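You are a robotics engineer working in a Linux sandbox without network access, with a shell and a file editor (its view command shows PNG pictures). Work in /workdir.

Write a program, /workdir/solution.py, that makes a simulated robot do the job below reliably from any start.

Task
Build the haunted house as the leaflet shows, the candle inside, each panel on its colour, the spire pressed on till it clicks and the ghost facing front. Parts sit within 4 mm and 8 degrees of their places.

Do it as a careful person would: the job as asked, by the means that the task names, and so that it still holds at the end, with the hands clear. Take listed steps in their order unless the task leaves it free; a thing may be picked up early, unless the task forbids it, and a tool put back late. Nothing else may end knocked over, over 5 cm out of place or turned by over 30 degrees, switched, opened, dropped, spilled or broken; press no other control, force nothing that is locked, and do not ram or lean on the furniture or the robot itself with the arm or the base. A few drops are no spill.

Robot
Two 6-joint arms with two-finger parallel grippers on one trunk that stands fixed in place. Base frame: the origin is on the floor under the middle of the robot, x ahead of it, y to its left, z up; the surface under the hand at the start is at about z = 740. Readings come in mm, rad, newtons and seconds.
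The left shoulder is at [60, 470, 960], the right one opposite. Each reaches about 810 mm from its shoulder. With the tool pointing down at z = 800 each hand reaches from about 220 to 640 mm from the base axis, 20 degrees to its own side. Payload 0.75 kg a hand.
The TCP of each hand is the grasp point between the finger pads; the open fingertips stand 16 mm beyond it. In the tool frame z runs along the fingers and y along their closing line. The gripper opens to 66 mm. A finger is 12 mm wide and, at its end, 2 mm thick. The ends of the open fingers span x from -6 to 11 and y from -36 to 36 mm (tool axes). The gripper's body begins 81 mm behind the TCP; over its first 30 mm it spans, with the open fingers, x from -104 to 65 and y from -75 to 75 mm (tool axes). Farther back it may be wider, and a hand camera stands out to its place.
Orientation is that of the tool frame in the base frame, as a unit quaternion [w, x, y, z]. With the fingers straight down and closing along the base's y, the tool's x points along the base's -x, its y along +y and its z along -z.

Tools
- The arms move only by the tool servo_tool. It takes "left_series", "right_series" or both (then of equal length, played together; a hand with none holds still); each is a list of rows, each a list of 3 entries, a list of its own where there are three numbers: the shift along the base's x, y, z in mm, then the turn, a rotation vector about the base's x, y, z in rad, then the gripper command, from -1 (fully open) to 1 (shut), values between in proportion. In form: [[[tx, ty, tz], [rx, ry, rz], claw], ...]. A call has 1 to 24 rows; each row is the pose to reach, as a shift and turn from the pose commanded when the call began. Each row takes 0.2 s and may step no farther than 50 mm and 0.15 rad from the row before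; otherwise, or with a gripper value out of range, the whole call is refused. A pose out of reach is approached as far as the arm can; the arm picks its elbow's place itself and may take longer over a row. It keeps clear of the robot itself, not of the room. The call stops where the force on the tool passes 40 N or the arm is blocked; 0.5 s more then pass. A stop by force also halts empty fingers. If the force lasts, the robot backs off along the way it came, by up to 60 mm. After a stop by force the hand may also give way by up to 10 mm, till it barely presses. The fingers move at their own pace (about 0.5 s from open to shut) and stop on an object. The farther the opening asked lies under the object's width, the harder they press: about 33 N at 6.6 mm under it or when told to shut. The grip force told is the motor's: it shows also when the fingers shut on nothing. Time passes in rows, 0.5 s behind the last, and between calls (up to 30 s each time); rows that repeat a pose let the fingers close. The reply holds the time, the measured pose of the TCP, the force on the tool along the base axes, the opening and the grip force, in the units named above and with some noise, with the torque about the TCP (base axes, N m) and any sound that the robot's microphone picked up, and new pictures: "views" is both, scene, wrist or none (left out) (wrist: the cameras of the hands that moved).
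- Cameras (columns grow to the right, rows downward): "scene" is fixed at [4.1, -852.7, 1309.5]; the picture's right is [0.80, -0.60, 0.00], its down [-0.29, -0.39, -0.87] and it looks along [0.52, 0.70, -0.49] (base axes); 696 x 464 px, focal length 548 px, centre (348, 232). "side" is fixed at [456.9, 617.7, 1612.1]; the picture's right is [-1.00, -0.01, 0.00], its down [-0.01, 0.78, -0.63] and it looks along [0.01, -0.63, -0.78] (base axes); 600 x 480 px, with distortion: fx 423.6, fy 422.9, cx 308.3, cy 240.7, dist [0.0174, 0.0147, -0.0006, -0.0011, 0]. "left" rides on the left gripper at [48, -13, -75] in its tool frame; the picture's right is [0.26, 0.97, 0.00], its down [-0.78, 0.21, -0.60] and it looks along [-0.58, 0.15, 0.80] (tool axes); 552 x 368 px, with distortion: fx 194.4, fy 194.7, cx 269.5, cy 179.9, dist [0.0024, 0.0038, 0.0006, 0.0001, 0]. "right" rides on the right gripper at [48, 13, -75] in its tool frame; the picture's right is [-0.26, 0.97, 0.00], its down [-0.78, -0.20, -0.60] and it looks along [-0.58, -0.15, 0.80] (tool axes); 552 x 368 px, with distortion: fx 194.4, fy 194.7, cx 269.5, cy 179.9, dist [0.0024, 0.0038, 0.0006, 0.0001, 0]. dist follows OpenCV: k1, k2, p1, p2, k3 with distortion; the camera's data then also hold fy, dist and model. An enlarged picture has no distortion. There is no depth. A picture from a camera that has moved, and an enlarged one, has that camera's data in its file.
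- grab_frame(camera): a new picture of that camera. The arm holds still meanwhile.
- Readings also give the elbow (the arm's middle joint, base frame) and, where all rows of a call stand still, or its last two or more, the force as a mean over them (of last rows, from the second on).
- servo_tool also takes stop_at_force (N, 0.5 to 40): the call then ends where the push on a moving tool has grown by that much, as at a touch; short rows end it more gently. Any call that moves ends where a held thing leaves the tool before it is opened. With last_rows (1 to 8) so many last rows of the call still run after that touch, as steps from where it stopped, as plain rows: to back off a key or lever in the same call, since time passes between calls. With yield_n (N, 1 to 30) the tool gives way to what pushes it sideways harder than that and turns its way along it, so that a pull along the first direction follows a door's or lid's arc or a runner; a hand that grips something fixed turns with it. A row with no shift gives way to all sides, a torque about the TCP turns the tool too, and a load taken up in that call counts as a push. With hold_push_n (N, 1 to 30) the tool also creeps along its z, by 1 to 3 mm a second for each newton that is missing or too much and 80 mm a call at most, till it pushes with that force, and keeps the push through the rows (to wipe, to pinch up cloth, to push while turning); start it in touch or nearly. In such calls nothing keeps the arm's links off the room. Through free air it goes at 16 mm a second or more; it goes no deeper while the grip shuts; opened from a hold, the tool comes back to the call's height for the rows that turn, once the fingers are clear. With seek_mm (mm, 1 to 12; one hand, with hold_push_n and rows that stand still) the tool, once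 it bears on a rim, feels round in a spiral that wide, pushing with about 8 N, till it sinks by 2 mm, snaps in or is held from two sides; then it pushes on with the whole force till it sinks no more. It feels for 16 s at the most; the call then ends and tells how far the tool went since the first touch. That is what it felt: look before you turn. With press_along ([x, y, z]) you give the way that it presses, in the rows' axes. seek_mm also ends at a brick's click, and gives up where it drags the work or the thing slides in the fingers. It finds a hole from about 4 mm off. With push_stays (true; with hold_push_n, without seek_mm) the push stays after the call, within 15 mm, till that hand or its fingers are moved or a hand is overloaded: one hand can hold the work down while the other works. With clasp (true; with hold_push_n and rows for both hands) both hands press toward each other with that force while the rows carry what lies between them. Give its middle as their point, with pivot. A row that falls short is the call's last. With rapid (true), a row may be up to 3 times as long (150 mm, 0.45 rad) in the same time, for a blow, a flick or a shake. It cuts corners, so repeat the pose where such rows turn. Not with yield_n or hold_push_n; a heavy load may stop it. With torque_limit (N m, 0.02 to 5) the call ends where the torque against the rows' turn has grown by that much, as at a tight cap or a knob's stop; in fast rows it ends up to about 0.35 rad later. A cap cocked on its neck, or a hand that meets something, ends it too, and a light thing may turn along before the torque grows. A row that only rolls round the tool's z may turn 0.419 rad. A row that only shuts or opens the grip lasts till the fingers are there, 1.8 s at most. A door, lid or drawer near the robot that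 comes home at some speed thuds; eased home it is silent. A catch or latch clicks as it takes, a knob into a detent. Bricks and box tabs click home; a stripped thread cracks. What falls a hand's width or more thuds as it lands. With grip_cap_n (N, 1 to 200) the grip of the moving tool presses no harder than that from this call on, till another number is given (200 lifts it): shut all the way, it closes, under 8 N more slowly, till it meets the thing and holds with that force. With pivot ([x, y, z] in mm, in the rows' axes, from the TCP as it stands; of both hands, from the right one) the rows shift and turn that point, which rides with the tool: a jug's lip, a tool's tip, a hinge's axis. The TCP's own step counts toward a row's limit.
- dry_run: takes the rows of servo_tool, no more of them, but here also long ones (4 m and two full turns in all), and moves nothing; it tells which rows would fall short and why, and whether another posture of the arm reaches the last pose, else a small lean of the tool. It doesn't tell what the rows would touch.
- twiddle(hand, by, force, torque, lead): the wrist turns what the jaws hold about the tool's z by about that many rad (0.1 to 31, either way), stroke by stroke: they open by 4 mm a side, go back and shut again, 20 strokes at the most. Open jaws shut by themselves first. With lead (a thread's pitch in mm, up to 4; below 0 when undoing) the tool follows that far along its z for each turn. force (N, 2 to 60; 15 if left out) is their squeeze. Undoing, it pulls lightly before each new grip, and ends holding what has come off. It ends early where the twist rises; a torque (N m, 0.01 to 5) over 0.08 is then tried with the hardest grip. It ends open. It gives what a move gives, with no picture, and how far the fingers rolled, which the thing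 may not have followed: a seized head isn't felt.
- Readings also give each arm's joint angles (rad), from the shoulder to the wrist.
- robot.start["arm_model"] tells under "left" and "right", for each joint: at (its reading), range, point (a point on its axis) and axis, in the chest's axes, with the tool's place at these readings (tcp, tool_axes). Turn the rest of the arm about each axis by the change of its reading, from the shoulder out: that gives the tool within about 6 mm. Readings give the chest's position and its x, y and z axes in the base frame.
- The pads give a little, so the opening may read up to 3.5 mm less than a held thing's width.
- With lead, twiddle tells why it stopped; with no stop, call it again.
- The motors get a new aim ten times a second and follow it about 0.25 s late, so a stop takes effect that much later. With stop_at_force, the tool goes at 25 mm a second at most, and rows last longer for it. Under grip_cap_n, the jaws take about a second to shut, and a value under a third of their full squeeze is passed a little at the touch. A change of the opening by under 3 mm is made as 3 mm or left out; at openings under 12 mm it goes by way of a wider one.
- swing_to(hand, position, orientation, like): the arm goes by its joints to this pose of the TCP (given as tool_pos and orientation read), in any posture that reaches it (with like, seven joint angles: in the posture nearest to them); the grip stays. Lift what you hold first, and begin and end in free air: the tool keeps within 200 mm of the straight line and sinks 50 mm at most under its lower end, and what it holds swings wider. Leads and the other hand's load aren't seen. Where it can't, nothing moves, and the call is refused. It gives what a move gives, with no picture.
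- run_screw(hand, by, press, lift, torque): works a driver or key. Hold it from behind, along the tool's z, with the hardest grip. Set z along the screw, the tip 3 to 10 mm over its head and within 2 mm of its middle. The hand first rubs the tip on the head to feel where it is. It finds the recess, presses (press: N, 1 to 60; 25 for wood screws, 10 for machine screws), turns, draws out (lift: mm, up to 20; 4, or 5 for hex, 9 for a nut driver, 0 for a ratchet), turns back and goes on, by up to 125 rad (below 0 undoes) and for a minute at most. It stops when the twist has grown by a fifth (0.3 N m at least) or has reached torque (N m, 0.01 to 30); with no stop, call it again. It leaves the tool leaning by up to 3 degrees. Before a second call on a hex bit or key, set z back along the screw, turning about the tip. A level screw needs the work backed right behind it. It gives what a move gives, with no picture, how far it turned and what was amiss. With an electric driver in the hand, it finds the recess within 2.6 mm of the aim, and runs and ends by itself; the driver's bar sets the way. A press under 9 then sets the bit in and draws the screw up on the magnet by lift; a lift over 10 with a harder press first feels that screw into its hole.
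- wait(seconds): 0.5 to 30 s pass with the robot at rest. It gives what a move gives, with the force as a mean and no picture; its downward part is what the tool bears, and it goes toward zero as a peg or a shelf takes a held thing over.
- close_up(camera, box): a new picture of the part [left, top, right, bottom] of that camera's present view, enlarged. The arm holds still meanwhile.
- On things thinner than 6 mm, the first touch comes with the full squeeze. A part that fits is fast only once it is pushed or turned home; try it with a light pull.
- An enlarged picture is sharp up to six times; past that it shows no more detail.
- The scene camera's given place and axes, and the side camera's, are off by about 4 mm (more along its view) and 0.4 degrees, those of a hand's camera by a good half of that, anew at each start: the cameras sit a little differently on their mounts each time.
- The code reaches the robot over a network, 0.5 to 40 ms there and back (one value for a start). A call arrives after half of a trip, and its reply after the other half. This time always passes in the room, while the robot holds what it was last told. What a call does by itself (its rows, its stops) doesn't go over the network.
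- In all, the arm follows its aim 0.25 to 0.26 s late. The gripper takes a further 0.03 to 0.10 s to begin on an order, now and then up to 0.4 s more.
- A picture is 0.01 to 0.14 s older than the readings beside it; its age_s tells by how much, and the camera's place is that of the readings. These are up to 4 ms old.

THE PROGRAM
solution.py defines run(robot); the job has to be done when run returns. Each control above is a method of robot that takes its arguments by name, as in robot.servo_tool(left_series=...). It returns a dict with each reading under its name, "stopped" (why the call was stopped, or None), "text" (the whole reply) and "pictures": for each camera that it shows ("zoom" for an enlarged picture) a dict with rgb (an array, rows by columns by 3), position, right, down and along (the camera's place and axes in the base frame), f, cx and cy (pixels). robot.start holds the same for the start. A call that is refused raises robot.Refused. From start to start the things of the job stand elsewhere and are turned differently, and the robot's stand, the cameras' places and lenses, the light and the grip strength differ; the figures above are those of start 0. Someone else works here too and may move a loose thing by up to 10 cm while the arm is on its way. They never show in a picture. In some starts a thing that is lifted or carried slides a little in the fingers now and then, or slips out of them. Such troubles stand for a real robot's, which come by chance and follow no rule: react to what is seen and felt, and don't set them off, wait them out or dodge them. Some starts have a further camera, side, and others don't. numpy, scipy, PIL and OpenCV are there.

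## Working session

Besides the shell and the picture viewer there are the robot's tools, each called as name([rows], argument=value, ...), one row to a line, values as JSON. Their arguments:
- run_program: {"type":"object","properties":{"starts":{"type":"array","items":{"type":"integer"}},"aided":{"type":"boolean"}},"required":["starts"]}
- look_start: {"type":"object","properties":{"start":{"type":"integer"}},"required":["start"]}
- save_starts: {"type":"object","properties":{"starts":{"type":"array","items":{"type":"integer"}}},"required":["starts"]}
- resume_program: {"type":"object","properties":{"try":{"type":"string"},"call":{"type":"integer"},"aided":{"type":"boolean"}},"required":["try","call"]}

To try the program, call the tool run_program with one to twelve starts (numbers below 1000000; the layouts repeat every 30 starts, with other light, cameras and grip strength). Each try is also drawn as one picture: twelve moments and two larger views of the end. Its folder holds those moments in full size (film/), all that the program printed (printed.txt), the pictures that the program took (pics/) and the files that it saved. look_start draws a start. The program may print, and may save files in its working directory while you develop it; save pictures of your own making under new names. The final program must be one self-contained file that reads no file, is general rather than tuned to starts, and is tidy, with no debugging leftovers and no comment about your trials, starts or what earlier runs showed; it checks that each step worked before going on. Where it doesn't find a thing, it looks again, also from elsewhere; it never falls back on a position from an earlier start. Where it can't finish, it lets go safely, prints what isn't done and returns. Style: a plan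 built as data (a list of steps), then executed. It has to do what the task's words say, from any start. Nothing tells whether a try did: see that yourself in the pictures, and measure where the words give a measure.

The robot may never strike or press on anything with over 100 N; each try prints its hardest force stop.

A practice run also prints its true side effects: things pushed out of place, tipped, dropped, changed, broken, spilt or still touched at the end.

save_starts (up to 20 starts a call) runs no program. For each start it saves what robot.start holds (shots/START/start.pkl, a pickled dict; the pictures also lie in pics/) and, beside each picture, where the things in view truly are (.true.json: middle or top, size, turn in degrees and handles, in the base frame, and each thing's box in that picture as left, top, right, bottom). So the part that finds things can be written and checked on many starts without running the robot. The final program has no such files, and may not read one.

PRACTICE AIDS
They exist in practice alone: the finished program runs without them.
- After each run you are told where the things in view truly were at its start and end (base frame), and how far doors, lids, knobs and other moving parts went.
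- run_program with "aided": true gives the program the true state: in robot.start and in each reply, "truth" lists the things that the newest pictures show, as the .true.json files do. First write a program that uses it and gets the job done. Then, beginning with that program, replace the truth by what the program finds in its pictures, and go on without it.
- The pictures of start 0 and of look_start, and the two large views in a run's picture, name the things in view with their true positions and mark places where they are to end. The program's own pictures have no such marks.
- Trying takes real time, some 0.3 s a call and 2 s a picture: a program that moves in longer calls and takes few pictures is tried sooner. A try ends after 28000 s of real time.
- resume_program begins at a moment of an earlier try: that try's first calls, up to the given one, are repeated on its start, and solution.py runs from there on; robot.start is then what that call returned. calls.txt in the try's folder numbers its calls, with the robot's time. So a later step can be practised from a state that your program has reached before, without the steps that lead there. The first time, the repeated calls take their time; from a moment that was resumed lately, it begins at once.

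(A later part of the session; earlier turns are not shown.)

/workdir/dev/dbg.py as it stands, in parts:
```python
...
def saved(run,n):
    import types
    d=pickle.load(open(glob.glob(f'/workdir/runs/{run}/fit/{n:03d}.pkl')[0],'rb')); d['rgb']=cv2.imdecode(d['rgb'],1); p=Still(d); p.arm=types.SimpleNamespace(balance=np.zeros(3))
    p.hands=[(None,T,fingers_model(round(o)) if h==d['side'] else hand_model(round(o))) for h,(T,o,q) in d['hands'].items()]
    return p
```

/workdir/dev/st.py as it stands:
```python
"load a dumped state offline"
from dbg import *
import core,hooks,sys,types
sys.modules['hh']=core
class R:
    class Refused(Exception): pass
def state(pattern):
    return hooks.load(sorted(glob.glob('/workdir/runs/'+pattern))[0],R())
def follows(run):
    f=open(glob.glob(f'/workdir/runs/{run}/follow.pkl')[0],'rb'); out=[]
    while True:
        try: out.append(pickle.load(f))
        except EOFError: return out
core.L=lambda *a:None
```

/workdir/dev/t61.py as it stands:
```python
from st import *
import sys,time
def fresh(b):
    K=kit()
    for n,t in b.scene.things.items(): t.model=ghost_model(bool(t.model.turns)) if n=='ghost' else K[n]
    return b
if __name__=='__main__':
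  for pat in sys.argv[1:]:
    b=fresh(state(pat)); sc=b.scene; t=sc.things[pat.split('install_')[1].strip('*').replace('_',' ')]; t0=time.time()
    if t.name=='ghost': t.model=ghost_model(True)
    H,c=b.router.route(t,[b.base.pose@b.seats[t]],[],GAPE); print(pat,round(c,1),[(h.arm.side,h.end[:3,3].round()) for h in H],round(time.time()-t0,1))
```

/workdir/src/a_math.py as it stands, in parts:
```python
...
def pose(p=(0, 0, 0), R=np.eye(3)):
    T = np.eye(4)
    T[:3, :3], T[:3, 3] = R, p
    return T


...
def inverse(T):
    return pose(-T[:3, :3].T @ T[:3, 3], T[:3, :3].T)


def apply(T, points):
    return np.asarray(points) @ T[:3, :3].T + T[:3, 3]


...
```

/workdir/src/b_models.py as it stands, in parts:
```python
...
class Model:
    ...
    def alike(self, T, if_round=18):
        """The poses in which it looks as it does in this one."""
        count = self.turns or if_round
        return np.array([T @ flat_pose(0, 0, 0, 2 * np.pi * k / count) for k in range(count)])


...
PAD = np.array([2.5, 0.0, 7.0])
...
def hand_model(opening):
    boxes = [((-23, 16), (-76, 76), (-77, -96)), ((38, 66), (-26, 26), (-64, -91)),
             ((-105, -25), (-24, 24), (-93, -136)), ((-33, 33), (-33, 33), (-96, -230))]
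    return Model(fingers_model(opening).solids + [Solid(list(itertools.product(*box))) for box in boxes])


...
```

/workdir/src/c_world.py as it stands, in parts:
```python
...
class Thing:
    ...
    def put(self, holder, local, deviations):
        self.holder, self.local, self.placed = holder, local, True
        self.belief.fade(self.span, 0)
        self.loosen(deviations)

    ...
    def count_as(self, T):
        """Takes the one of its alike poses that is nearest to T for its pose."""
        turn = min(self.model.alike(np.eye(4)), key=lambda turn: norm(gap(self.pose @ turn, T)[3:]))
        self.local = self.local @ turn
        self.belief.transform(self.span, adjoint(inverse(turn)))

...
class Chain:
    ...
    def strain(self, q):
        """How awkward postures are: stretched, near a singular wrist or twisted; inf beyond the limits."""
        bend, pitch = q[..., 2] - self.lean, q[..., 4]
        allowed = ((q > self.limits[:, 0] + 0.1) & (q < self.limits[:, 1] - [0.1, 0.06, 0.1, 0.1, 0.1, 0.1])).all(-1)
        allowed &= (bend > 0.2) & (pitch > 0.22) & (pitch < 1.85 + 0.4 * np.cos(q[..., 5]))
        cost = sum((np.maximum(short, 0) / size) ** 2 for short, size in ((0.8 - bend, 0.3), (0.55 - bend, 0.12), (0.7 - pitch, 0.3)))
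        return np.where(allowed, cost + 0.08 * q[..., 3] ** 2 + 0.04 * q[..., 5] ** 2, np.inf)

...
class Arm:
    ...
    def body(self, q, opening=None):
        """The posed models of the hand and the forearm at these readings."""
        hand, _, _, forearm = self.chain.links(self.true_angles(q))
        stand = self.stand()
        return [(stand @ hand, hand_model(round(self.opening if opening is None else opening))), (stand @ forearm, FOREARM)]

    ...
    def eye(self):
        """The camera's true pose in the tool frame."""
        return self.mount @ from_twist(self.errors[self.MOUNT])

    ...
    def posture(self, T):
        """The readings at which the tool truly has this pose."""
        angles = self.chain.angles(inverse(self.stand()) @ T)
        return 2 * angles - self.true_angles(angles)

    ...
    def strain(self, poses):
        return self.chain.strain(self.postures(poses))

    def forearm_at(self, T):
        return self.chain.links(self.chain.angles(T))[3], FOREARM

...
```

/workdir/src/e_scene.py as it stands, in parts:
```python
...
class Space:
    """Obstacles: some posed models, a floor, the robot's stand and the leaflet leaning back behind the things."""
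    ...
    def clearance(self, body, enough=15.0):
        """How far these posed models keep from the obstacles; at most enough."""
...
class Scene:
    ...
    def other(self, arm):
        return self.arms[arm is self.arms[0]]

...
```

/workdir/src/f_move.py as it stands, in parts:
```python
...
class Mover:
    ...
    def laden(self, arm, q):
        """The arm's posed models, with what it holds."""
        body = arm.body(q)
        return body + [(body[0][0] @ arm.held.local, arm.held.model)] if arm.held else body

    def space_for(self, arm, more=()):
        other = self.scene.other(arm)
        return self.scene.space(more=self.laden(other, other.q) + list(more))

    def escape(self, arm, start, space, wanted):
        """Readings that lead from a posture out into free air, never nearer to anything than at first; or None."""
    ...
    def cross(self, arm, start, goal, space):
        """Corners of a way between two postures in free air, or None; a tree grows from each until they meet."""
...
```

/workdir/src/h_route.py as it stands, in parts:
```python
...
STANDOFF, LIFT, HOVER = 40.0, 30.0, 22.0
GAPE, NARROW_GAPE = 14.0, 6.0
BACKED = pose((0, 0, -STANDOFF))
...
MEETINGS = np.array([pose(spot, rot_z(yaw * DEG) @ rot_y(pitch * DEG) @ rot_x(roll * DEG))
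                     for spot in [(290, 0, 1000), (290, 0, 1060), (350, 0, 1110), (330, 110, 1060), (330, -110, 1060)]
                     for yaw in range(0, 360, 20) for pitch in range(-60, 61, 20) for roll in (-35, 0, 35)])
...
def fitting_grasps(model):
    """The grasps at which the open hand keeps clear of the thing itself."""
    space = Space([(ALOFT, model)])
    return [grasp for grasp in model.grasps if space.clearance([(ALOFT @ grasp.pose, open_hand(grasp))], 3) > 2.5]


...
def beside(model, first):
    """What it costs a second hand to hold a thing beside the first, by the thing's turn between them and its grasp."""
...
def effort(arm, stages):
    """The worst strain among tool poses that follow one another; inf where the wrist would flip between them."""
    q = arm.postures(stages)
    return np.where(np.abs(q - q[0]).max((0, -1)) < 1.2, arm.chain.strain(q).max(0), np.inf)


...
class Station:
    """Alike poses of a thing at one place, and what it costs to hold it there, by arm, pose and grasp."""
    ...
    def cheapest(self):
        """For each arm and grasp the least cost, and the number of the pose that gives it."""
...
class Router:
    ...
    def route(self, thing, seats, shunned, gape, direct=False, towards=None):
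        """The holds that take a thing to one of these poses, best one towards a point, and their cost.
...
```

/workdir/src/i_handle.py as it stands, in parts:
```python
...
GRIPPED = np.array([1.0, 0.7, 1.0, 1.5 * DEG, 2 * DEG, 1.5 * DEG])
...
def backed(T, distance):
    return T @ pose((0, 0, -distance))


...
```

```bash
cd /workdir && cat src/c_world.py
```

```text
# ---------------------------------------------------------------- what is known

class Belief:
    """One Kalman filter over the errors of all arms and things."""

    def __init__(self):
        self.cover = np.zeros((0, 0))
        self.members = []

    def enrol(self, member, deviations):
        n, k = len(self.cover), len(deviations)
        self.cover = np.pad(self.cover, (0, k))
        member.span = np.arange(n, n + k)
        self.members.append(member)
        self.loosen(member.span, np.diag(np.square(deviations)))

    def fade(self, span, keep):
        self.cover[span, :] *= keep
        self.cover[:, span] *= keep

    def transform(self, span, A):
        self.cover[span, :] = A @ self.cover[span, :]
        self.cover[:, span] = self.cover[:, span] @ A.T

    def loosen(self, span, cover):
        self.cover[np.ix_(span, span)] += cover

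    def correct(self, H, measured, information, noise):
        """Takes in a measured twist H x, known with this information and this further noise."""
        S = H @ self.cover @ H.T + noise
        weight = np.linalg.solve(np.eye(6) + information @ S, information)
        lever = self.cover @ H.T
        step = lever @ weight @ measured
        self.cover = self.cover - lever @ weight @ lever.T
        self.cover = (self.cover + self.cover.T) / 2 + np.diag((0.03 * step) ** 2)
        for member in self.members:
            member.absorb(step[member.span])


class Thing:
    """A rigid thing, posed relative to its holder: the room (None), another thing or an arm."""

    def __init__(self, belief, name, model):
        self.belief, self.name, self.model = belief, name, model
        self.holder, self.local, self.placed = None, np.eye(4), False
        self.home, self.missed, self.fast = None, False, False
        self.haunts = {}    # by host, a spot in which it may sit
        belief.enrol(self, np.zeros(6))

    @property
    def pose(self):
        return self.local if self.holder is None else self.holder.pose @ self.local

    @property
    def found(self):
        return self.placed and (not isinstance(self.holder, Thing) or self.holder.found)

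    def put(self, holder, local, deviations):
        self.holder, self.local, self.placed = holder, local, True
        self.belief.fade(self.span, 0)
        self.loosen(deviations)

    def loosen(self, deviations):
        """Adds doubt about its pose, given in its holder's axes; in a hand it turns about the pads."""
        A = adjoint(inverse(self.local) @ pose(PAD if isinstance(self.holder, Arm) else self.local[:3, 3]))
        self.belief.loosen(self.span, A @ np.diag(np.square(deviations)) @ A.T)

    def hand_to(self, holder, deviations):
        self.put(holder, self.pose if holder is None else inverse(holder.pose) @ self.pose, deviations)

    def count_as(self, T):
        """Takes the one of its alike poses that is nearest to T for its pose."""
        turn = min(self.model.alike(np.eye(4)), key=lambda turn: norm(gap(self.pose @ turn, T)[3:]))
        self.local = self.local @ turn
        self.belief.transform(self.span, adjoint(inverse(turn)))

    def absorb(self, step):
        self.local = self.local @ from_twist(step)

    def jacobian(self):
        """How the filter's errors move this thing, as twists in the base frame."""
        J = np.zeros((6, len(self.belief.cover))) if self.holder is None else self.holder.jacobian()
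        J[:, self.span] = adjoint(self.pose)
        return J


# ---------------------------------------------------------------- the arms

class Chain:
    """An arm's nominal kinematics: waist, shoulder, elbow, forearm roll, wrist pitch and roll."""

    def __init__(self, model, chest):
        real = [0, 1, 3, 4, 5, 6]
        points, at = np.array(model['point']), np.array(model['at'])[real]
        self.limits = np.array(model['range'])[real]
        self.shoulder = points[1] + chest
        self.sign = np.sign(model['axis'][0][2])
        self.upper = (rot_z(self.sign * at[0]) @ rot_y(at[1])).T @ (points[3] - points[1]) * [1, 0, 1]
        self.lean = np.arctan2(self.upper[0], self.upper[2])
        self.fore = norm(points[5] - points[3])
        self.hand = norm(np.array(model['tcp']) - points[5])

    def links(self, q):
        """The tool's pose, a point on each joint's axis with the axis, and the forearm's pose."""
        s = self.sign
        A = rot_z(s * q[0])
        elbow = self.shoulder + A @ rot_y(q[1]) @ self.upper
        B = A @ rot_y(q[1] + q[2])
        wrist = elbow + B[:, 2] * self.fore
        C = B @ rot_z(s * q[3])
        R = C @ rot_y(q[4]) @ rot_z(s * q[5])
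        return (pose(wrist + R[:, 2] * self.hand, R),
                np.array([self.shoulder, self.shoulder, elbow, wrist, wrist, wrist]),
                np.array([s * UP, A[:, 1], A[:, 1], s * B[:, 2], C[:, 1], s * R[:, 2]]), pose(elbow, C))

    def forward(self, q):
        return self.links(q)[0]

    def jacobian(self, q, point):
        """The shift of a point that rides with the tool, and the tool's turn, for each joint."""
        _, pivots, axes, _ = self.links(q)
        return np.c_[np.cross(axes, point - pivots), axes].T

    def angles(self, T):
        """The joint angles for tool poses, with the elbow up and the wrist bent forward."""
        w = T[..., :3, 3] - T[..., :3, 2] * self.hand - self.shoulder
        upper, s = norm(self.upper), self.sign
        bend = np.arccos(np.clip(((w * w).sum(-1) - upper ** 2 - self.fore ** 2) / (2 * upper * self.fore), -1, 1))
        heading = np.arctan2(w[..., 1], w[..., 0])
        pitch = (np.arctan2(np.hypot(w[..., 0], w[..., 1]), w[..., 2])
                 - np.arctan2(self.fore * np.sin(bend), upper + self.fore * np.cos(bend)))
        ch, sh, cp, sp = (f(a)[..., None] for a in (heading, pitch + bend) for f in (np.cos, np.sin))
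        ahead = ch * T[..., 0, :3] + sh * T[..., 1, :3]
        x, y, z = cp * ahead - sp * T[..., 2, :3], ch * T[..., 1, :3] - sh * T[..., 0, :3], sp * ahead + cp * T[..., 2, :3]
        return np.stack([s * heading, pitch - self.lean, bend + self.lean, s * np.arctan2(y[..., 2], x[..., 2]),
                         np.arccos(np.clip(z[..., 2], -1, 1)), s * np.arctan2(z[..., 1], -z[..., 0])], -1)

    def strain(self, q):
        """How awkward postures are: stretched, near a singular wrist or twisted; inf beyond the limits."""
        bend, pitch = q[..., 2] - self.lean, q[..., 4]
        allowed = ((q > self.limits[:, 0] + 0.1) & (q < self.limits[:, 1] - [0.1, 0.06, 0.1, 0.1, 0.1, 0.1])).all(-1)
        allowed &= (bend > 0.2) & (pitch > 0.22) & (pitch < 1.85 + 0.4 * np.cos(q[..., 5]))
        cost = sum((np.maximum(short, 0) / size) ** 2 for short, size in ((0.8 - bend, 0.3), (0.55 - bend, 0.12), (0.7 - pitch, 0.3)))
        return np.where(allowed, cost + 0.08 * q[..., 3] ** 2 + 0.04 * q[..., 5] ** 2, np.inf)

    def within(self, q):
        """The nearest posture that is not stretched, singular or at a limit."""
        low, high = self.limits.T + [[0.08], [-0.05]]
        low[2], low[4], high[4] = self.lean + 0.15, 0.2, 1.9 + 0.4 * np.cos(q[5])
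        return np.clip(q, low, high)

    def weight(self, q):
        """Roughly the torque of the arm's own weight on each joint, in N m."""
        T, pivots, axes, _ = self.links(q)
        shoulder, elbow, wrist = pivots[1:4]
        masses = [(0.8, shoulder + 0.7 * (elbow - shoulder), 2), (0.73, elbow + 0.63 * (wrist - elbow), 4),
                  (0.9, apply(T, (-5, 0, -120)), 6)]
        torque = np.zeros(6)
        for mass, centre, joints in masses:
            arm = centre - pivots[:joints]
            torque[:joints] += 9.81e-3 * mass * (arm[:, 0] * axes[:joints, 1] - arm[:, 1] * axes[:joints, 0])
        return torque


class Arm:
    """One arm: its readings, what it truly does, and moves that make up for its joints' friction."""

    ZERO, SAG, SLACK, STAND, MOUNT = (slice(k, k + 6) for k in range(0, 30, 6))
    SLACK_SIZE = np.array([1.2, 0.8, 0.8, 1.5, 1.5, 2.0]) * 1e-3
    STIFFNESS = np.array([210.0, 220.0, 300.0, 68.0, 70.0, 25.0])

    def __init__(self, robot, belief, side):
        self.robot, self.belief, self.side = robot, belief, side
        start = robot.start
        model = start['arm_model'][side]
        self.chain = Chain(model, np.array(start['chest position']))
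        self.flank = np.sign(self.chain.shoulder[1])
        self.errors = np.zeros(30)
        belief.enrol(self, np.r_[np.array([1.2, 0.6, 0.6, 3, 3, 3]) * DEG, 0, 5e-4, 1e-3, 5e-3, 5e-3, 5e-3,
                                 self.SLACK_SIZE, spread(4, 3, 0.3, 0), spread(1.8, 1.8, 0.25, 0.25)])
        self.lens = start['pictures'][side]
        self.read(start)
        self.q = np.array(model['at'])[[0, 1, 3, 4, 5, 6]]
        self.mount = inverse(self.chain.forward(self.q)) @ camera_pose(self.lens)
        self.command = self.chain.forward(self.q)
        self.in_step = False
        self.claw, self.stopped, self.clicked = -1.0, None, False
        self.held, self.held_width, self.grip = None, 0.0, None
        self.balance = np.zeros(3)

    # what it truly does

    def read(self, reply):
        side = self.side
        self.opening, self.grip_force = reply[side + '_opening'], reply[side + '_grip_force']
        self.force = np.array(reply.get(side + '_mean force', reply[side + '_ft_force']))
        self.q = np.array(reply[side + '_joint angles'])[[0, 1, 3, 4, 5, 6]]
        self.refine(pose(reply[side + '_tool_pos'],
                         Rotation.from_quat(np.roll(reply[side + '_orientation'], -1)).as_matrix()), 1e-3)

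    def refine(self, T, angle_noise):
        """Sharpens the rounded joint readings by the tool pose that was read with them."""
        scale = np.r_[[1 / 0.1] * 3, [1 / angle_noise] * 3]
        J = self.chain.jacobian(self.q, T[:3, 3]) * scale[:, None]
        miss = gap(self.chain.forward(self.q), T) * scale
        self.q = self.q + np.linalg.solve(J.T @ J + np.eye(6) / 1e-3 ** 2, J.T @ miss)

    def true_angles(self, q):
        e = self.errors
        return q + e[self.ZERO] + e[self.SLACK] + e[self.SAG] * self.chain.weight(q)

    def stand(self):
        return pose(self.chain.shoulder) @ from_twist(self.errors[self.STAND]) @ pose(-self.chain.shoulder)

    def pose_at(self, q):
        return self.stand() @ self.chain.forward(self.true_angles(q))

    @property
    def pose(self):
        return self.pose_at(self.q)

    def body(self, q, opening=None):
        """The posed models of the hand and the forearm at these readings."""
        hand, _, _, forearm = self.chain.links(self.true_angles(q))
        stand = self.stand()
        return [(stand @ hand, hand_model(round(self.opening if opening is None else opening))), (stand @ forearm, FOREARM)]

    @property
    def eye(self):
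        """The camera's true pose in the tool frame."""
        return self.mount @ from_twist(self.errors[self.MOUNT])

    def absorb(self, step):
        self.errors += step

    def jacobian(self, of_camera=False):
        J = np.zeros((6, len(self.belief.cover)))
        joints = self.chain.jacobian(self.true_angles(self.q), np.zeros(3))
        J[:, self.span] = np.c_[joints, joints * self.chain.weight(self.q), joints, adjoint(pose(self.chain.shoulder)),
                                adjoint(self.pose @ self.eye) * of_camera]
        return J

    def posture(self, T):
        """The readings at which the tool truly has this pose."""
        angles = self.chain.angles(inverse(self.stand()) @ T)
        return 2 * angles - self.true_angles(angles)

    def postures(self, poses):
        """Roughly the readings for many tool poses."""
        return self.chain.angles(inverse(self.stand()) @ poses) - self.errors[self.ZERO]

    def strain(self, poses):
        return self.chain.strain(self.postures(poses))

    def forearm_at(self, T):
        return self.chain.links(self.chain.angles(T))[3], FOREARM

    # moving

    def band(self, q):
        """How far each joint reads off its command while it rises (row 0) and falls (row 1)."""
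        w = self.chain.weight(q)
        return 1e-3 * np.array([[-2.5, -3.2 + 1.1 * w[1], -0.5, -3 + 8 * w[3], -4.7 + 8 * w[4], -3],
                                [2.5, 5.7 + 4.9 * w[1], 13.5, 2.3 + 8 * w[3], 3.4 + 8 * w[4], 2.6]])

    def lag(self):
        """How far each joint reads off its command now."""
        J = self.chain.jacobian(self.q, self.command[:3, 3])
        scale = np.r_[1, 1, 1, 200, 200, 200]
        lag = np.zeros(6)
        for _ in range(3):
            miss = gap(self.command, self.chain.forward(self.q - lag)) * scale
            lag += np.linalg.solve((J.T * scale ** 2) @ J + 25 * np.eye(6), (J.T * scale) @ miss)
        return lag

    def moved(self, reply):
        before = self.q
        self.read(reply)
        keep = np.exp(-np.abs(self.q - before).max() / 0.15) * 0.9
        span = self.span[self.SLACK]
        self.errors[self.SLACK] *= keep
        self.belief.fade(span, keep)
        self.belief.loosen(span, np.diag(self.SLACK_SIZE ** 2 * (1 - keep ** 2)))
        self.stopped = reply['stopped']
        self.clicked |= any(sound in reply['text'] for sound in ('snap', 'click'))
        if self.stopped:
            self.command, self.in_step = self.chain.forward(self.q), False
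        if self.held and (self.opening < 1 or 'left the tool' in (self.stopped or '')):
            thing, self.held = self.held, None
            thing.hand_to(None, np.zeros(6))
            thing.placed = False
            raise Trouble(f'the {thing.name} slipped out')

    def get_in_step(self):
        """Rows count from the commanded pose, which a stop leaves unknown; a swing on the spot sets it anew."""
        T = self.chain.forward(self.q - self.band(self.q).mean(0))
        try:
            reply = self.robot.swing_to(hand=self.side, position=T[:3, 3].tolist(), like=np.insert(self.q, 2, 0).tolist(),
                                        orientation=np.roll(Rotation.from_matrix(T[:3, :3]).as_quat(), 1).tolist())
        except self.robot.Refused:
            return
        self.command, self.in_step = T, True
        self.moved(reply)

    def play(self, commands, claws=None, **options):
        """Sends commanded tool poses as rows; False if the robot stopped them."""
        claws = [self.claw] * len(commands) if claws is None else claws
        rows, last = [], self.command
        for T, claw in zip(commands, claws):
            x = gap(last, T)
            parts = int(max(norm(x[:3]) / 48, norm(x[3:]) / 0.14)) + 1
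            rows += [(between(last, T, (k + 1) / parts), claw) for k in range(parts)]
            last = T
        for first in range(0, len(rows), 20):
            series = [[*np.reshape(gap(self.command, T), (2, 3)).tolist(), float(claw)] for T, claw in rows[first:first + 20]]
            reply = self.robot.servo_tool(**{self.side + '_series': series}, **options)
            self.command, self.claw = rows[first:first + 20][-1]
            self.moved(reply)
            if self.stopped:
                return False
        return True

    def follow(self, path, free=True, push=np.zeros(3), rest=1):
        """Leads the joints through these readings, each one ahead by its friction and by a push."""
        lag = self.lag()
        if not self.in_step:
            band = self.band(self.q)
            lag = np.clip(lag, band[0], band[1]) if free else lag
            self.command = self.chain.forward(self.q - lag)
        path = np.array([self.q] + list(path))
        ways, commands = np.zeros(6), []
        for k in range(1, len(path)):
            ahead = path[min(k + 2, len(path) - 1)] - path[k - 1]
            ways = np.where(np.abs(ahead) > 6e-4, np.sign(ahead), ways)
            band = self.band(path[k])
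            wanted = np.where(ways > 0, band[0], np.where(ways < 0, band[1], np.clip(lag, band[0], band[1])))
            if k == 1 and np.abs(wanted - lag).max() > 8e-3:
                commands.append(self.chain.forward(path[0] - lag - 0.9 * (wanted - lag)))
            lag = wanted
            give = self.chain.jacobian(path[k], self.chain.forward(path[k])[:3, 3])[:3].T @ push / 1e3 / self.STIFFNESS
            commands.append(self.chain.forward(path[k] - lag + give))
        done = self.play(commands + commands[-1:] * rest)
        if free and np.abs(self.q - path[-1]).max() > 0.03:
            self.in_step = False
        return done

    def line(self, goal, step, start=None):
        """Readings along the straight line to a true pose, or None where it can't be followed."""
        q = self.q if start is None else start
        origin = self.pose_at(q)
        x = gap(origin, goal)
        count = int(max(norm(x[:3]), norm(x[3:]) * 250) / step) + 1
        path = []
        for k in range(count):
            last, q = q, self.posture(between(origin, goal, (k + 1) / count))
            if q[2] < self.chain.lean + 0.05 or np.abs(q - last).max() > 0.5:
                return None
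            path.append(q)
        return path

    def glide(self, goal, step=12.0, **options):
        path = self.line(goal, step)
        if path is None:
            raise Trouble(f'the {self.side} arm cannot follow its line')
        return self.follow(path, **options)

    def fingers(self, opening, rows=2):
        claw = float(np.clip(1 - opening / 33, -1, 1))
        self.play([self.command] * rows, [claw] * rows)
```

```bash
cd /workdir && cat src/b_models.py | sed -n 1,131p; sed -n 160,205p src/b_models.py; grep -B3 -A1 "TROUBLE" runs/028_start140/log.txt runs/028_start147/log.txt | cut -c1-190 | head -40
```

```text
# ---------------------------------------------------------------- the kit

TABLE_Z, BOARD_Z, LAWN_Z = 740.0, 760.0, 772.0
TABLE = (185, 176, 145)
LAWN, HOLE, STONE, WOOD = (112, 121, 82), (32, 33, 23), (192, 185, 162), (192, 161, 110)
ORANGE, GREEN, YELLOW, PURPLE = (232, 133, 48), (125, 185, 78), (238, 203, 55), (155, 106, 175)
BLACK, SLATE, BARK, WHITE = (62, 59, 55), (86, 79, 86), (106, 82, 64), (215, 210, 190)
GOLD, RIND, WAX, FLAME = (223, 174, 70), (235, 115, 42), (226, 220, 189), (255, 205, 90)


@dataclass(eq=False)
class Model:
    """A thing's shape, with z up from the plane that it sits on when it is in its place."""
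    solids: list
    turns: int = 1          # in how many turns about z it looks the same; 0 if it is round
    entry: float = 0.0      # how far it goes down from the first touch until it sits
    grasps: list = ()       # more of them follow from its turns
    leans: tuple = (0,)     # by how many degrees about its x it is tipped when it rests on a flat top
    stands: bool = False    # whether it can be set down on the way
    bother: float = 3.5     # what it costs to change hands or grasps on the way
    snap: float = 0.0       # how much of its way down it has to be pressed

    def __post_init__(self):
        self.corners = np.concatenate([solid.corners for solid in self.solids])
        self.low, self.high = self.corners.min(0), self.corners.max(0)
        self.middle = (self.low + self.high) / 2
        self.radius = np.linalg.norm(self.corners - self.middle, axis=1).max()
        self.foot = self.corners[self.corners[:, 2] < self.low[2] + 0.5]

    def cloud(self):
        cloud = np.concatenate([skin(self.solids, 7)[0]] + [solid.ridges(3.5) for solid in self.solids])
        return cloud[np.unique(np.round(cloud / 3), axis=0, return_index=True)[1]]

    def rests(self):
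        """Its poses at rest on the plane z = 0, with its middle over the origin."""
        turned = [pose(R=rot_x(lean * DEG)) @ pose(-self.middle) for lean in self.leans]
        return [raised(T, -apply(T, self.corners)[:, 2].min()) for T in turned]

    def alike(self, T, if_round=18):
        """The poses in which it looks as it does in this one."""
        count = self.turns or if_round
        return np.array([T @ flat_pose(0, 0, 0, 2 * np.pi * k / count) for k in range(count)])


@dataclass(eq=False)
class Grasp:
    pose: np.ndarray        # of the tool, in the thing's frame
    width: float
    cost: float


def grasps(spots, width, tilts=range(-70, 71, 10), headings=(0,), cost=0.0, short=0.0):
    """Grasps with the pads on these spots (x, z), or some mm short; the fingers close level and across the heading."""
    found = []
    for (x, z), heading, tilt in itertools.product(spots, headings, tilts):
        R = tool_axes(heading * DEG, tilt * DEG)
        found.append(Grasp(pose(np.array([x, 0, z]) - R @ (PAD + short * UP), R), width, cost + 0.3 * (tilt < -5)))
    return found


PAD = np.array([2.5, 0.0, 7.0])


def tenon(length, width, depth, colour, chamfer=2.0):
    return loft([(-depth, length - 2 * chamfer, width - 2 * chamfer), (3 - depth, length, width), (0, length, width)], colour)


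def holes(size, places, z=0.0):
    return [block(size, z - 1, z + 0.02, HOLE, at) for at in places]


def base_model():
    solids = [block((280, 220), -32, 0, LAWN), lathe([(-1, 19.8), (0.02, 19.8)], (57, 61, 42), (0, 40), sides=32),
              lathe([(0, 3), (7, 3), (11, 1.5)], (173, 150, 100), (-50, -56), sides=12, sharp=False)]
    solids += holes((12.8, 12.8), [(-50, -10), (50, -10), (-50, 90), (50, 90), (106, -25.6)])
    solids += holes((20.8, 6.8), [(-108, 40)]) + holes((56.8, 6.8), [(-85, -95), (85, -95)])
    solids += [block((76, 10), -1, 0.3, ORANGE, (0, -10)), block((76, 10), -1, 0.3, GREEN, (0, 90)),
               block((10, 76), -1, 0.3, YELLOW, (-50, 40)), block((10, 76), -1, 0.3, PURPLE, (50, 40))]
    solids += [lathe([(-1, 11), (0.3, 11)], STONE, at, squash=8.5 / 11)
               for at in ((3, -34.5), (-3, -55.5), (3, -76.5), (-3, -97.5))]
    return Model(solids)


def candle_model():
    return Model([lathe([(0, 17), (2, 19), (34.5, 19), (36, 17.5)], WAX, sides=32),
                  lathe([(36, 2.1), (42, 4.2), (50, 2.4), (55, 0.4)], FLAME, sides=12)],
                 0, 14, grasps([(0, 28)], 38), (0, 90), stands=True)


def post_model():
    return Model([block((20, 20), 0, 100, BLACK), tenon(12, 12, 13, BLACK),
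                  lathe([(100, 4), (106, 4), (113, 1.9)], BLACK, sides=16)],
                 4, 13, grasps([(0, 76)], 20) + grasps([(0, 88)], 20, cost=0.6)
                 + grasps([(0, 55)], 20, (-70, -55, -40, 40, 55, 70), cost=0.6, short=5), (0, 90), bother=6)


def panel_model(colour):
    return Model([loft([(0, 85, 2), (3, 89, 4), (99, 89, 4)], colour)],
                 2, 100, grasps([(0, 83)], 4) + grasps([(-16, 85), (16, 85)], 4, cost=0.2) + grasps([(-35, 85), (35, 85)], 4, cost=1), bother=8)


def ceiling_model():
    solids = [block((130, 130), 0, 6, WOOD), loft([(6, 16, 16), (63, 16, 16), (69, 10.2, 10.2)], WOOD),
              lathe([(69, 3.9), (83, 3.9), (88, 2)], WOOD, sides=16)]
    solids += [lathe([(5, 5), (6.02, 5)], (95, 80, 60), (x, y), sides=16) for x in (-50, 50) for y in (-50, 50)]
    return Model(solids, 4, 13, grasps([(0, 42)], 16), bother=15)


def roof_model():
    return Model([loft([(0, 148, 148), (46, 32, 32)], SLATE), block((32, 32), 46, 70, BLACK)] + holes((16.8, 16.8), [(0, 0)], 70),
                 4, 82, grasps([(0, 59)], 32), bother=15)


def spire_model():
    return Model([lathe([(0, 11.7), (14.5, 12), (18, 9.5), (22.5, 3.7)], GOLD), lathe([(22.5, 3.7), (40, 1.2)], GOLD, sides=12)],
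                 0, 13, grasps([(0, 15.5)], 24), (0, 90), stands=True, snap=4)


def pumpkin_model():
    body = [(0, 12), (1.5, 15), (7, 18.7), (13, 20.3), (20, 20.3), (27, 18.7), (31.5, 15), (32.6, 11)]
    return Model([lathe(body, RIND), lathe([(32.6, 2.9), (40, 2)], (60, 65, 35), sides=8)],
                 0, 12, grasps([(0, 17)], 41, short=2) + grasps([(0, 18)], 41, cost=4, short=7), (0, 90), stands=True)


FACE = np.array([(-4.5, -13.5, 39.3), (4.5, -13.5, 39.3), (0, -14.4, 29.2)])


    solids += [loft([(0, 8.2, 5.8), (33.3, 8.2, 5.8), (39.5, 0.4, 5.8)], WHITE, (x, 0)) for x in (np.arange(6) - 2.5) * 14.05]
    return Model(solids, 2, 13, grasps([(0, 23)], 6) + grasps([(-14, 23), (14, 23)], 6, cost=0.35)
                 + grasps([(-28, 23), (28, 23)], 6, cost=0.9))


def post_rack_model():
    return Model([block((230, 120), -20, 0, WOOD, (0, -35))] + holes((12.8, 12.8), [(x, 0) for x in (-87, -29, 29, 87)] + [(57, -67)]))


def panel_rack_model():
    return Model([block((248, 190), -20, 0, WOOD)] + holes((89.8, 4.8), [(-62, y) for y in (-72, -24, 24, 72)])
                 + holes((56.8, 6.8), [(62, -72), (62, 0)]) + holes((20.8, 6.8), [(62, 72)]))


def kit():
    post, fence = post_model(), fence_model()
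    return {'base': base_model(), 'post rack': post_rack_model(), 'panel rack': panel_rack_model(),
            'post 1': post, 'post 2': post, 'post 3': post, 'post 4': post, 'fence 1': fence, 'fence 2': fence,
            'yellow panel': panel_model(YELLOW), 'green panel': panel_model(GREEN),
            'orange panel': panel_model(ORANGE), 'purple panel': panel_model(PURPLE),
            'roof': roof_model(), 'ceiling': ceiling_model(), 'tree': tree_model(), 'spire': spire_model(),
            'pumpkin': pumpkin_model(), 'candle': candle_model(), 'ghost': ghost_model(False)}


RACKED = {
    'post rack': {**{f'post {k + 1}': (58 * k - 87, 0, 0) for k in range(4)}, 'spire': (-56, -68, 0)},
    'panel rack': {'purple panel': (-62, -72, -14), 'green panel': (-62, -24, -14), 'orange panel': (-62, 24, -14),
                   'yellow panel': (-62, 72, -14), 'fence 1': (62, -72, 0), 'fence 2': (62, 0, 0), 'tree': (62, 72, 0)}}
SPARE_HOLE = (57, -67, 0)


@functools.lru_cache(None)
def fingers_model(opening):
    sections = ((17, (-3, 8.5), 2), (-42, (-25, 30), 22), (-77, (-20, 24), 25))
    return Model([Solid([(x, side * (opening / 2 + y), z) for z, xs, thickness in sections for x in xs for y in (0, thickness)])
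                  for side in (-1, 1)])


@functools.lru_cache(None)
def hand_model(opening):
    boxes = [((-23, 16), (-76, 76), (-77, -96)), ((38, 66), (-26, 26), (-64, -91)),
             ((-105, -25), (-24, 24), (-93, -136)), ((-33, 33), (-33, 33), (-96, -230))]
    return Model(fingers_model(opening).solids + [Solid(list(itertools.product(*box))) for box in boxes])


FOREARM = Model([block((60, 60), 0, 300)])
runs/028_start140/log.txt-1208   p226 l ghost sh 0.81 n 21 su 1 [-1.3 -0.5 -2.4 -1.4  0.7  0.4]
runs/028_start140/log.txt-1208   p226 l ghost sh 0.67 n 19 su 0 [-1.1 -0.3 -1.9 -0.5  0.2  0.1]
runs/028_start140/log.txt-1215   p227 l ghost sh 1.00 n 22 su 0 [-0.1  0.4  0.1 -0.   0.  -0.2]
runs/028_start140/log.txt:1221 TROUBLE the right arm finds no free way
runs/028_start140/log.txt-1222 route ghost 6.8 14.0 [('right', array([262.,  21., 784.]), array([ 1., -0., 34.])), ('left', array([250., -13., 772.]), array([-3.,  0., 32.]))]
--
runs/028_start140/log.txt-1234   p228 l ghost sh 0.81 n 23 su 0 [-0.1  0.3 -1.2  0.1 -0.1 -0.2]
runs/028_start140/log.txt-1234   p228 l ghost sh 0.67 n 16 su 0 [-0.1  0.8 -1.7  0.5 -0.2  1. ]
runs/028_start140/log.txt-1240   p229 l ghost sh 0.87 n 22 su 0 [ 0.   0.2  0.8  0.1  0.1 -0.1]
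runs/028_start140/log.txt:1245 TROUBLE the right arm finds no free way
runs/028_start140/log.txt-1246 route ghost 6.8 14.0 [('right', array([262.,  21., 784.]), array([ 1., -0., 34.])), ('left', array([250., -13., 772.]), array([-3.,  0., 32.]))]
runs/028_start140/log.txt-1259   p230 l ghost sh 0.89 n 24 su 0 [-0.1  0.2 -0.8  0.  -0.  -0. ]
runs/028_start140/log.txt-1267   p231 l ghost sh 0.95 n 20 su 1 [ 0.   0.3  1.3 -0.  -0.  -0.1]
runs/028_start140/log.txt:1272 TROUBLE the right arm finds no free way
runs/028_start140/log.txt-1273 route ghost 2.5 14.0 [('right', array([250., -13., 772.]), array([ 1., -0., 35.]))]
--
runs/028_start140/log.txt-1284   p232 l ghost sh 0.61 n 13 su 0 [-1.1 -0.3 -1.7 -0.6  0.4  0.3]
runs/028_start140/log.txt-1284   p232 l ghost sh 0.35 n 8 su 4 [ -8.4 -12.8  -0.4 -14.    7.1   1. ]
runs/028_start140/log.txt-1292   p233 l ghost sh 0.90 n 20 su 0 [ 0.1  0.1  0.  -0.1  0.  -0.1]
runs/028_start140/log.txt:1298 TROUBLE the right arm finds no free way
runs/028_start140/log.txt-1300 route ghost 0.0 14.0 [('right', array([ 295., -300.,  752.]), array([ 1., -0., 35.]))]
--
runs/028_start147/log.txt- 950   p182 r pumpkin sh 0.00 n 0 su 0 [0. 0. 0. 0. 0. 0.]
runs/028_start147/log.txt- 950   p182 r pumpkin sh 0.00 n 0 su 0 [0. 0. 0. 0. 0. 0.]
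runs/028_start147/log.txt- 950   p182 r pumpkin sh 0.00 n 0 su 0 [0. 0. 0. 0. 0. 0.]
runs/028_start147/log.txt: 950 TROUBLE the pumpkin is not where it was
runs/028_start147/log.txt- 954   p183 r pumpkin sh 0.00 n 0 su 0 [0. 0. 0. 0. 0. 0.]
--
runs/028_start147/log.txt-1039   p200 r ghost sh 0.74 n 35 su 0 [-0.9 -0.6  0.1 -0.   0.  -0.2]
runs/028_start147/log.txt-1039   p200 r ghost sh 0.74 n 35 su 0 [-0.9 -0.6  0.1 -0.   0.  -0.3]
runs/028_start147/log.txt-1039   p200 r ghost sh 0.88 n 75 su 0 [-0.4 -0.   0.1 -0.3  0.1  2.2]
runs/028_start147/log.txt:1039 TROUBLE the right arm cannot follow its line
runs/028_start147/log.txt-1039 route ghost 2.3 14.0 [('right', array([457.,  47., 772.]), array([ 1., -2., 32.]))]
```

```bash
cd /workdir/dev && cat > t81.py <<'EOF'
from t61 import *
def at(run,pat,n,held=None,side=None):
    b=fresh(state(f'{run}/state/{pat}')); sc=b.scene; d=saved(run,n).d
    for a in sc.arms: T,a.opening,a.q=d['hands'][a.side]
    if held:
        a=[a for a in sc.arms if a.side==side][0]; t=sc.things[held]; t.put(a,inverse(d['hands'][side][0])@d['things'][held],GRIPPED); a.held=t; a.grip=t.local; a.held_width=a.opening
    return b
if __name__=='__main__':
  b=at('028_start144','*install_fence_2*',239,'fence 2','left'); sc=b.scene; t=sc.things['fence 2']; mv=b.mover
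  H,c=b.router.route(t,[b.base.pose@b.seats[t]],[],GAPE); print(c,H[0].end[:3,3],t.pose[:3,3])
  arm=H[1].arm; g=H[1].grasp; start=t.pose@inverse(H[0].end)@H[1].start; t.count_as(start); arm.opening=20
  space=mv.space_for(arm)
  for d in (110,75,40):
    q=arm.posture(backed(t.pose@g.pose,d)); print(d,q,arm.chain.strain(q),space.clearance(arm.body(q),40),[ (round(Space([x]).clearance(arm.body(q)[:1],60)),round(Space([x]).clearance(arm.body(q)[1:],60))) for x in mv.laden(sc.other(arm),sc.other(arm).q)])
    for room in (26,55):
        back=mv.escape(arm,q,space,room); out=mv.escape(arm,arm.q,space,room); t0=time.time()
        print('  ',room,back and len(back),out and len(out),back and out and (mv.cross(arm,out[-1],back[-1],space) is not None),round(time.time()-t0,1))
  print(arm.q, arm.pose[:3,3],backed(t.pose@g.pose,0).round(2), sc.other(arm).pose.round(2))
EOF
python t81.py; sed -n '/^class Space/,/^def \|^class [A-RT-Z]/p' ../src/a_math.py | head -70; sed -n 1,120p ../src/e_scene.py
```

```text
6.315785416732631 [ 329.54  120.31 1051.69] [ 328.44  119.4  1051.13]
110 [0.87 0.26 1.25 0.55 1.03 1.59] 0.1259454078829166 13.698416566095531 [(14, 60), (60, 60), (60, 60)]
   26 4 1 True 0.6
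   55 5 3 True 0.5
75 [0.91 0.33 1.22 0.55 0.98 1.6 ] 0.12647625124586764 -5.7285582369185875 [(-6, 60), (60, 60), (48, 60)]
   26 5 1 True 0.6
   55 7 3 True 0.7
40 [0.95 0.41 1.17 0.54 0.93 1.61] 0.1274532947597931 -3.042854133780267 [(-3, 60), (60, 60), (13, 60)]
   26 5 1 True 0.6
   55 7 3 True 0.6
[ 0.97 -0.    2.03  2.06  0.69 -1.55] [ 269.    -10.1  1129.85] [[  -0.59    0.81   -0.04  339.19]
 [   0.5     0.39    0.77   87.99]
 [   0.64    0.43   -0.63 1059.53]
 [   0.      0.      0.      1.  ]] [[  -0.4     0.82    0.42  311.52]
 [   0.91    0.39    0.09  112.07]
 [  -0.09    0.42   -0.9  1089.32]
 [   0.      0.      0.      1.  ]]


# ---------------------------------------------------------------- the scene

class Space:
    """Obstacles: some posed models, a floor, the robot's stand and the leaflet leaning back behind the things."""

    def __init__(self, posed, floor=TABLE_Z, back=np.inf):
        self.points = np.concatenate([np.zeros((0, 3))] + [apply(T, model.cloud) for T, model in posed]).T
        self.broad = [(inverse(T), solid) for T, model in posed for solid in model.solids if solid.radius > 60]
        self.floor, self.back = floor, back

    def leeway(self, poses, model):
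        """How far a model in these poses keeps from the floor, the leaflet and the robot's stand and shoulders."""
        x, y, z = (poses[..., k, :3] @ model.corners.T + poses[..., k, 3:] for k in range(3))
        rooms = [z - self.floor, self.back - x + 0.52 * (z - TABLE_Z), np.maximum(x - 180, z - 865),
                 np.maximum(np.hypot(x - 60, np.abs(y) - 470) - 85, z - 1005), x - 60 + 1000 * (model is FOREARM)]
        return np.min(rooms, axis=0).min(-1)

    def clearance(self, body, enough=15.0):
        """How far these posed models keep from the obstacles; at most enough."""
        least = enough
        for T, model in body:
            corners = apply(T, model.corners)
            low, high = corners.min(0), corners.max(0)
            least = min(least, self.leeway(T, model))
            near = ((self.points > low[:, None] - least) & (self.points < high[:, None] + least)).all(0)
            if near.any():
                near = T[:3, :3].T @ (self.points[:, near] - T[:3, 3:])
                for solid in model.solids:
                    close = (np.abs(near - solid.middle[:, None]) < solid.half[:, None] + least).all(0)
                    if close.any():
                        least = min(least, solid.distance(near[:, close].T).min())
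                for view, solid in self.broad:
                    least = min(least, solid.distance(apply(view, corners)).min())
            if least < 0:
                break
        return least


TABLE_X, TABLE_Y = (185, 740), (-680, 680)
FIT_NOISE = spread(0.15, 0.15, 0.06, 0.06)
IN_RACK = spread(0.7, 0.4, 2.2, 2)


class Scene:
    """The arms and the things, and looking at them."""

    def __init__(self, robot):
        self.robot, self.belief = robot, Belief()
        self.arms = [Arm(robot, self.belief, side) for side in ('left', 'right')]
        self.things = {name: Thing(self.belief, name, model) for name, model in kit().items()}
        self.floor, self.front, self.back = TABLE_Z + 145, TABLE_X[0], np.inf
        for rack, parts in RACKED.items():
            for name, place in parts.items():
                self.things[name].put(self.things[rack], pose(place), IN_RACK)
                self.things[name].haunts[self.things[rack]] = pose(place)
        self.things['ghost'].haunts[self.things['post rack']] = pose(SPARE_HOLE)

    def other(self, arm):
        return self.arms[arm is self.arms[0]]

    def present(self, but=()):
        return [thing for thing in self.things.values() if thing.found and thing not in but]

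    def family(self, thing):
        """The thing and all that rides on it."""
        children = [child for child in self.things.values() if child.placed and child.holder is thing]
        return [thing] + [member for child in children for member in self.family(child)]

    def parts(self, thing):
        """The models of a thing's family, posed in its frame."""
        frame = inverse(thing.pose)
        return [(frame @ member.pose, member.model) for member in self.family(thing)]

    def space(self, but=(), more=()):
        """The obstacles that stand still."""
        standing = [(thing.pose, thing.model) for thing in self.present(but) if thing.holder not in self.arms]
        return Space(standing + list(more), self.floor, self.back)

    def scenery(self, viewer, but=()):
        other = self.other(viewer)
        return ([(thing, thing.pose, thing.model) for thing in self.present(but)] + [(other, *limb) for limb in other.body(other.q)]
                + [(viewer, viewer.pose, fingers_model(round(viewer.opening)))])

    def picture(self, arm, points=None):
        """A picture of this hand's camera, enlarged on these points up to some three pixels a millimetre."""
        lens = arm.lens
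        size = np.array(lens['rgb'].shape[1::-1])
        low, high = np.zeros(2), size
        if points is not None:
            seen = apply(inverse(arm.pose @ arm.eye), points)
            pixels = np.clip([lens['cx'], lens['cy']] + lens['f'] * seen[:, :2] / np.maximum(seen[:, 2:], 5), 0, size)
            least = max(1 / 6, lens['f'] / max(seen[:, 2].mean(), 5) / 3)
            extent = size * min(max(((np.ptp(pixels, axis=0) + 16) / size).max(), least), 1)
            low = np.clip((pixels.min(0) + pixels.max(0) - extent) / 2, 0, size - extent)
            high = low + extent
        box = [int(round(v)) for v in (*low, *high)]
        return Picture(arm, self.robot.close_up(camera=arm.side, box=box)['pictures']['zoom'])

    def relation(self, picture, thing):
        """How the filter's errors move the thing against the camera, in its own frame."""
        return adjoint(inverse(thing.pose)) @ (thing.jacobian() - picture.arm.jacobian(of_camera=True))

    def fit(self, picture, thing, laden=False):
        """Fits a thing, alone or with all that rides on it, within what is believed."""
        H, parts, others = self.relation(picture, thing), self.parts(thing), self.scenery(picture.arm, self.family(thing))
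        cover, count = H @ self.belief.cover @ H.T + np.diag(4 * FIT_NOISE ** 2), len(parts) if laden else 1
        return picture.fit(parts[:count], thing.pose, cover, lambda T: others + [(None, T @ local, model) for local, model in parts[count:]])

    def take(self, picture, thing, fit):
        """Takes a fit into the filter. A model's size is a little off, which tells most along the view."""
        points = fit.edges.points[fit.good]
        middle, size = points.mean(0), max(4 * points.std(0).max(), 10)
        ray = middle - (inverse(thing.pose) @ picture.pose)[:3, 3]
        noise = np.diag(FIT_NOISE ** 2 + np.r_[0, 0, 0, [(0.4 / size) ** 2] * 3])
        noise[:3, :3] += np.outer(ray, ray) * (0.3 / size) ** 2
        shift = adjoint(pose(middle))
        self.belief.correct(self.relation(picture, thing), fit.twist, fit.information,
                            shift @ noise @ shift.T * (1 + 10 * max(0.95 - fit.share, 0)) ** 2)
```

```bash
cd /workdir/dev && cat > t82.py <<'EOF'
from t61 import *
b=fresh(state(sys.argv[1])); sc=b.scene; t=sc.things[sys.argv[2]]; arms=sc.arms; model=t.model
space,G=sc.space(but=[t]),fitting_grasps(t.model)
tk=Station(sc.arms,G,t.model.alike(t.pose),LIFT,space).cheapest()[0]
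gv=Station(sc.arms,G,t.model.alike(b.base.pose@b.seats[t]),t.model.entry+HOVER,space).cheapest()[0]
t0=time.time(); sharing=np.array([beside(model,g) for g in G]); print('beside',time.time()-t0,np.isfinite(sharing).mean())
costs = tk[:, :, None, None] + sharing + gv[::-1, None, None, :]
places=MEETINGS @ pose(-model.middle)
print(np.isfinite(costs).sum())
for a, m, j, n in zip(*np.unravel_index(np.argsort(costs, axis=None)[:24], costs.shape)):
    if not np.isfinite(costs[a,m,j,n]): break
    turn=model.alike(np.eye(4))[j]
    holds = (arms[a], G[m].pose), (arms[1 - a], turn @ G[n].pose)
    strain = sum(effort(arm, np.array([places @ tool, places @ tool @ BACKED @ BACKED])) for arm, tool in holds)
    out=[]
    for k in np.argsort(strain)[:6]:
        one, two = ([(places[k] @ tool, hand_model(30)), arm.forearm_at(places[k] @ tool)] for arm, tool in holds)
        out.append((round(strain[k],1),round(space.clearance(one + two + [(places[k], model)], 30)), round(Space(one).clearance(two[1:], 30)),round(Space(two).clearance(one[1:], 30))))
    print(a,apply(G[m].pose,PAD).round(),G[m].pose[:3,2].round(1),j,n,round(costs[a,m,j,n],1),np.isfinite(strain).sum(),[tuple(map(float,o)) for o in out[:3]])
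EOF
python t82.py '028_start145/state/*install_tree*' tree
```

```text
beside 1.0845870971679688 0.07755102040816327
0
```

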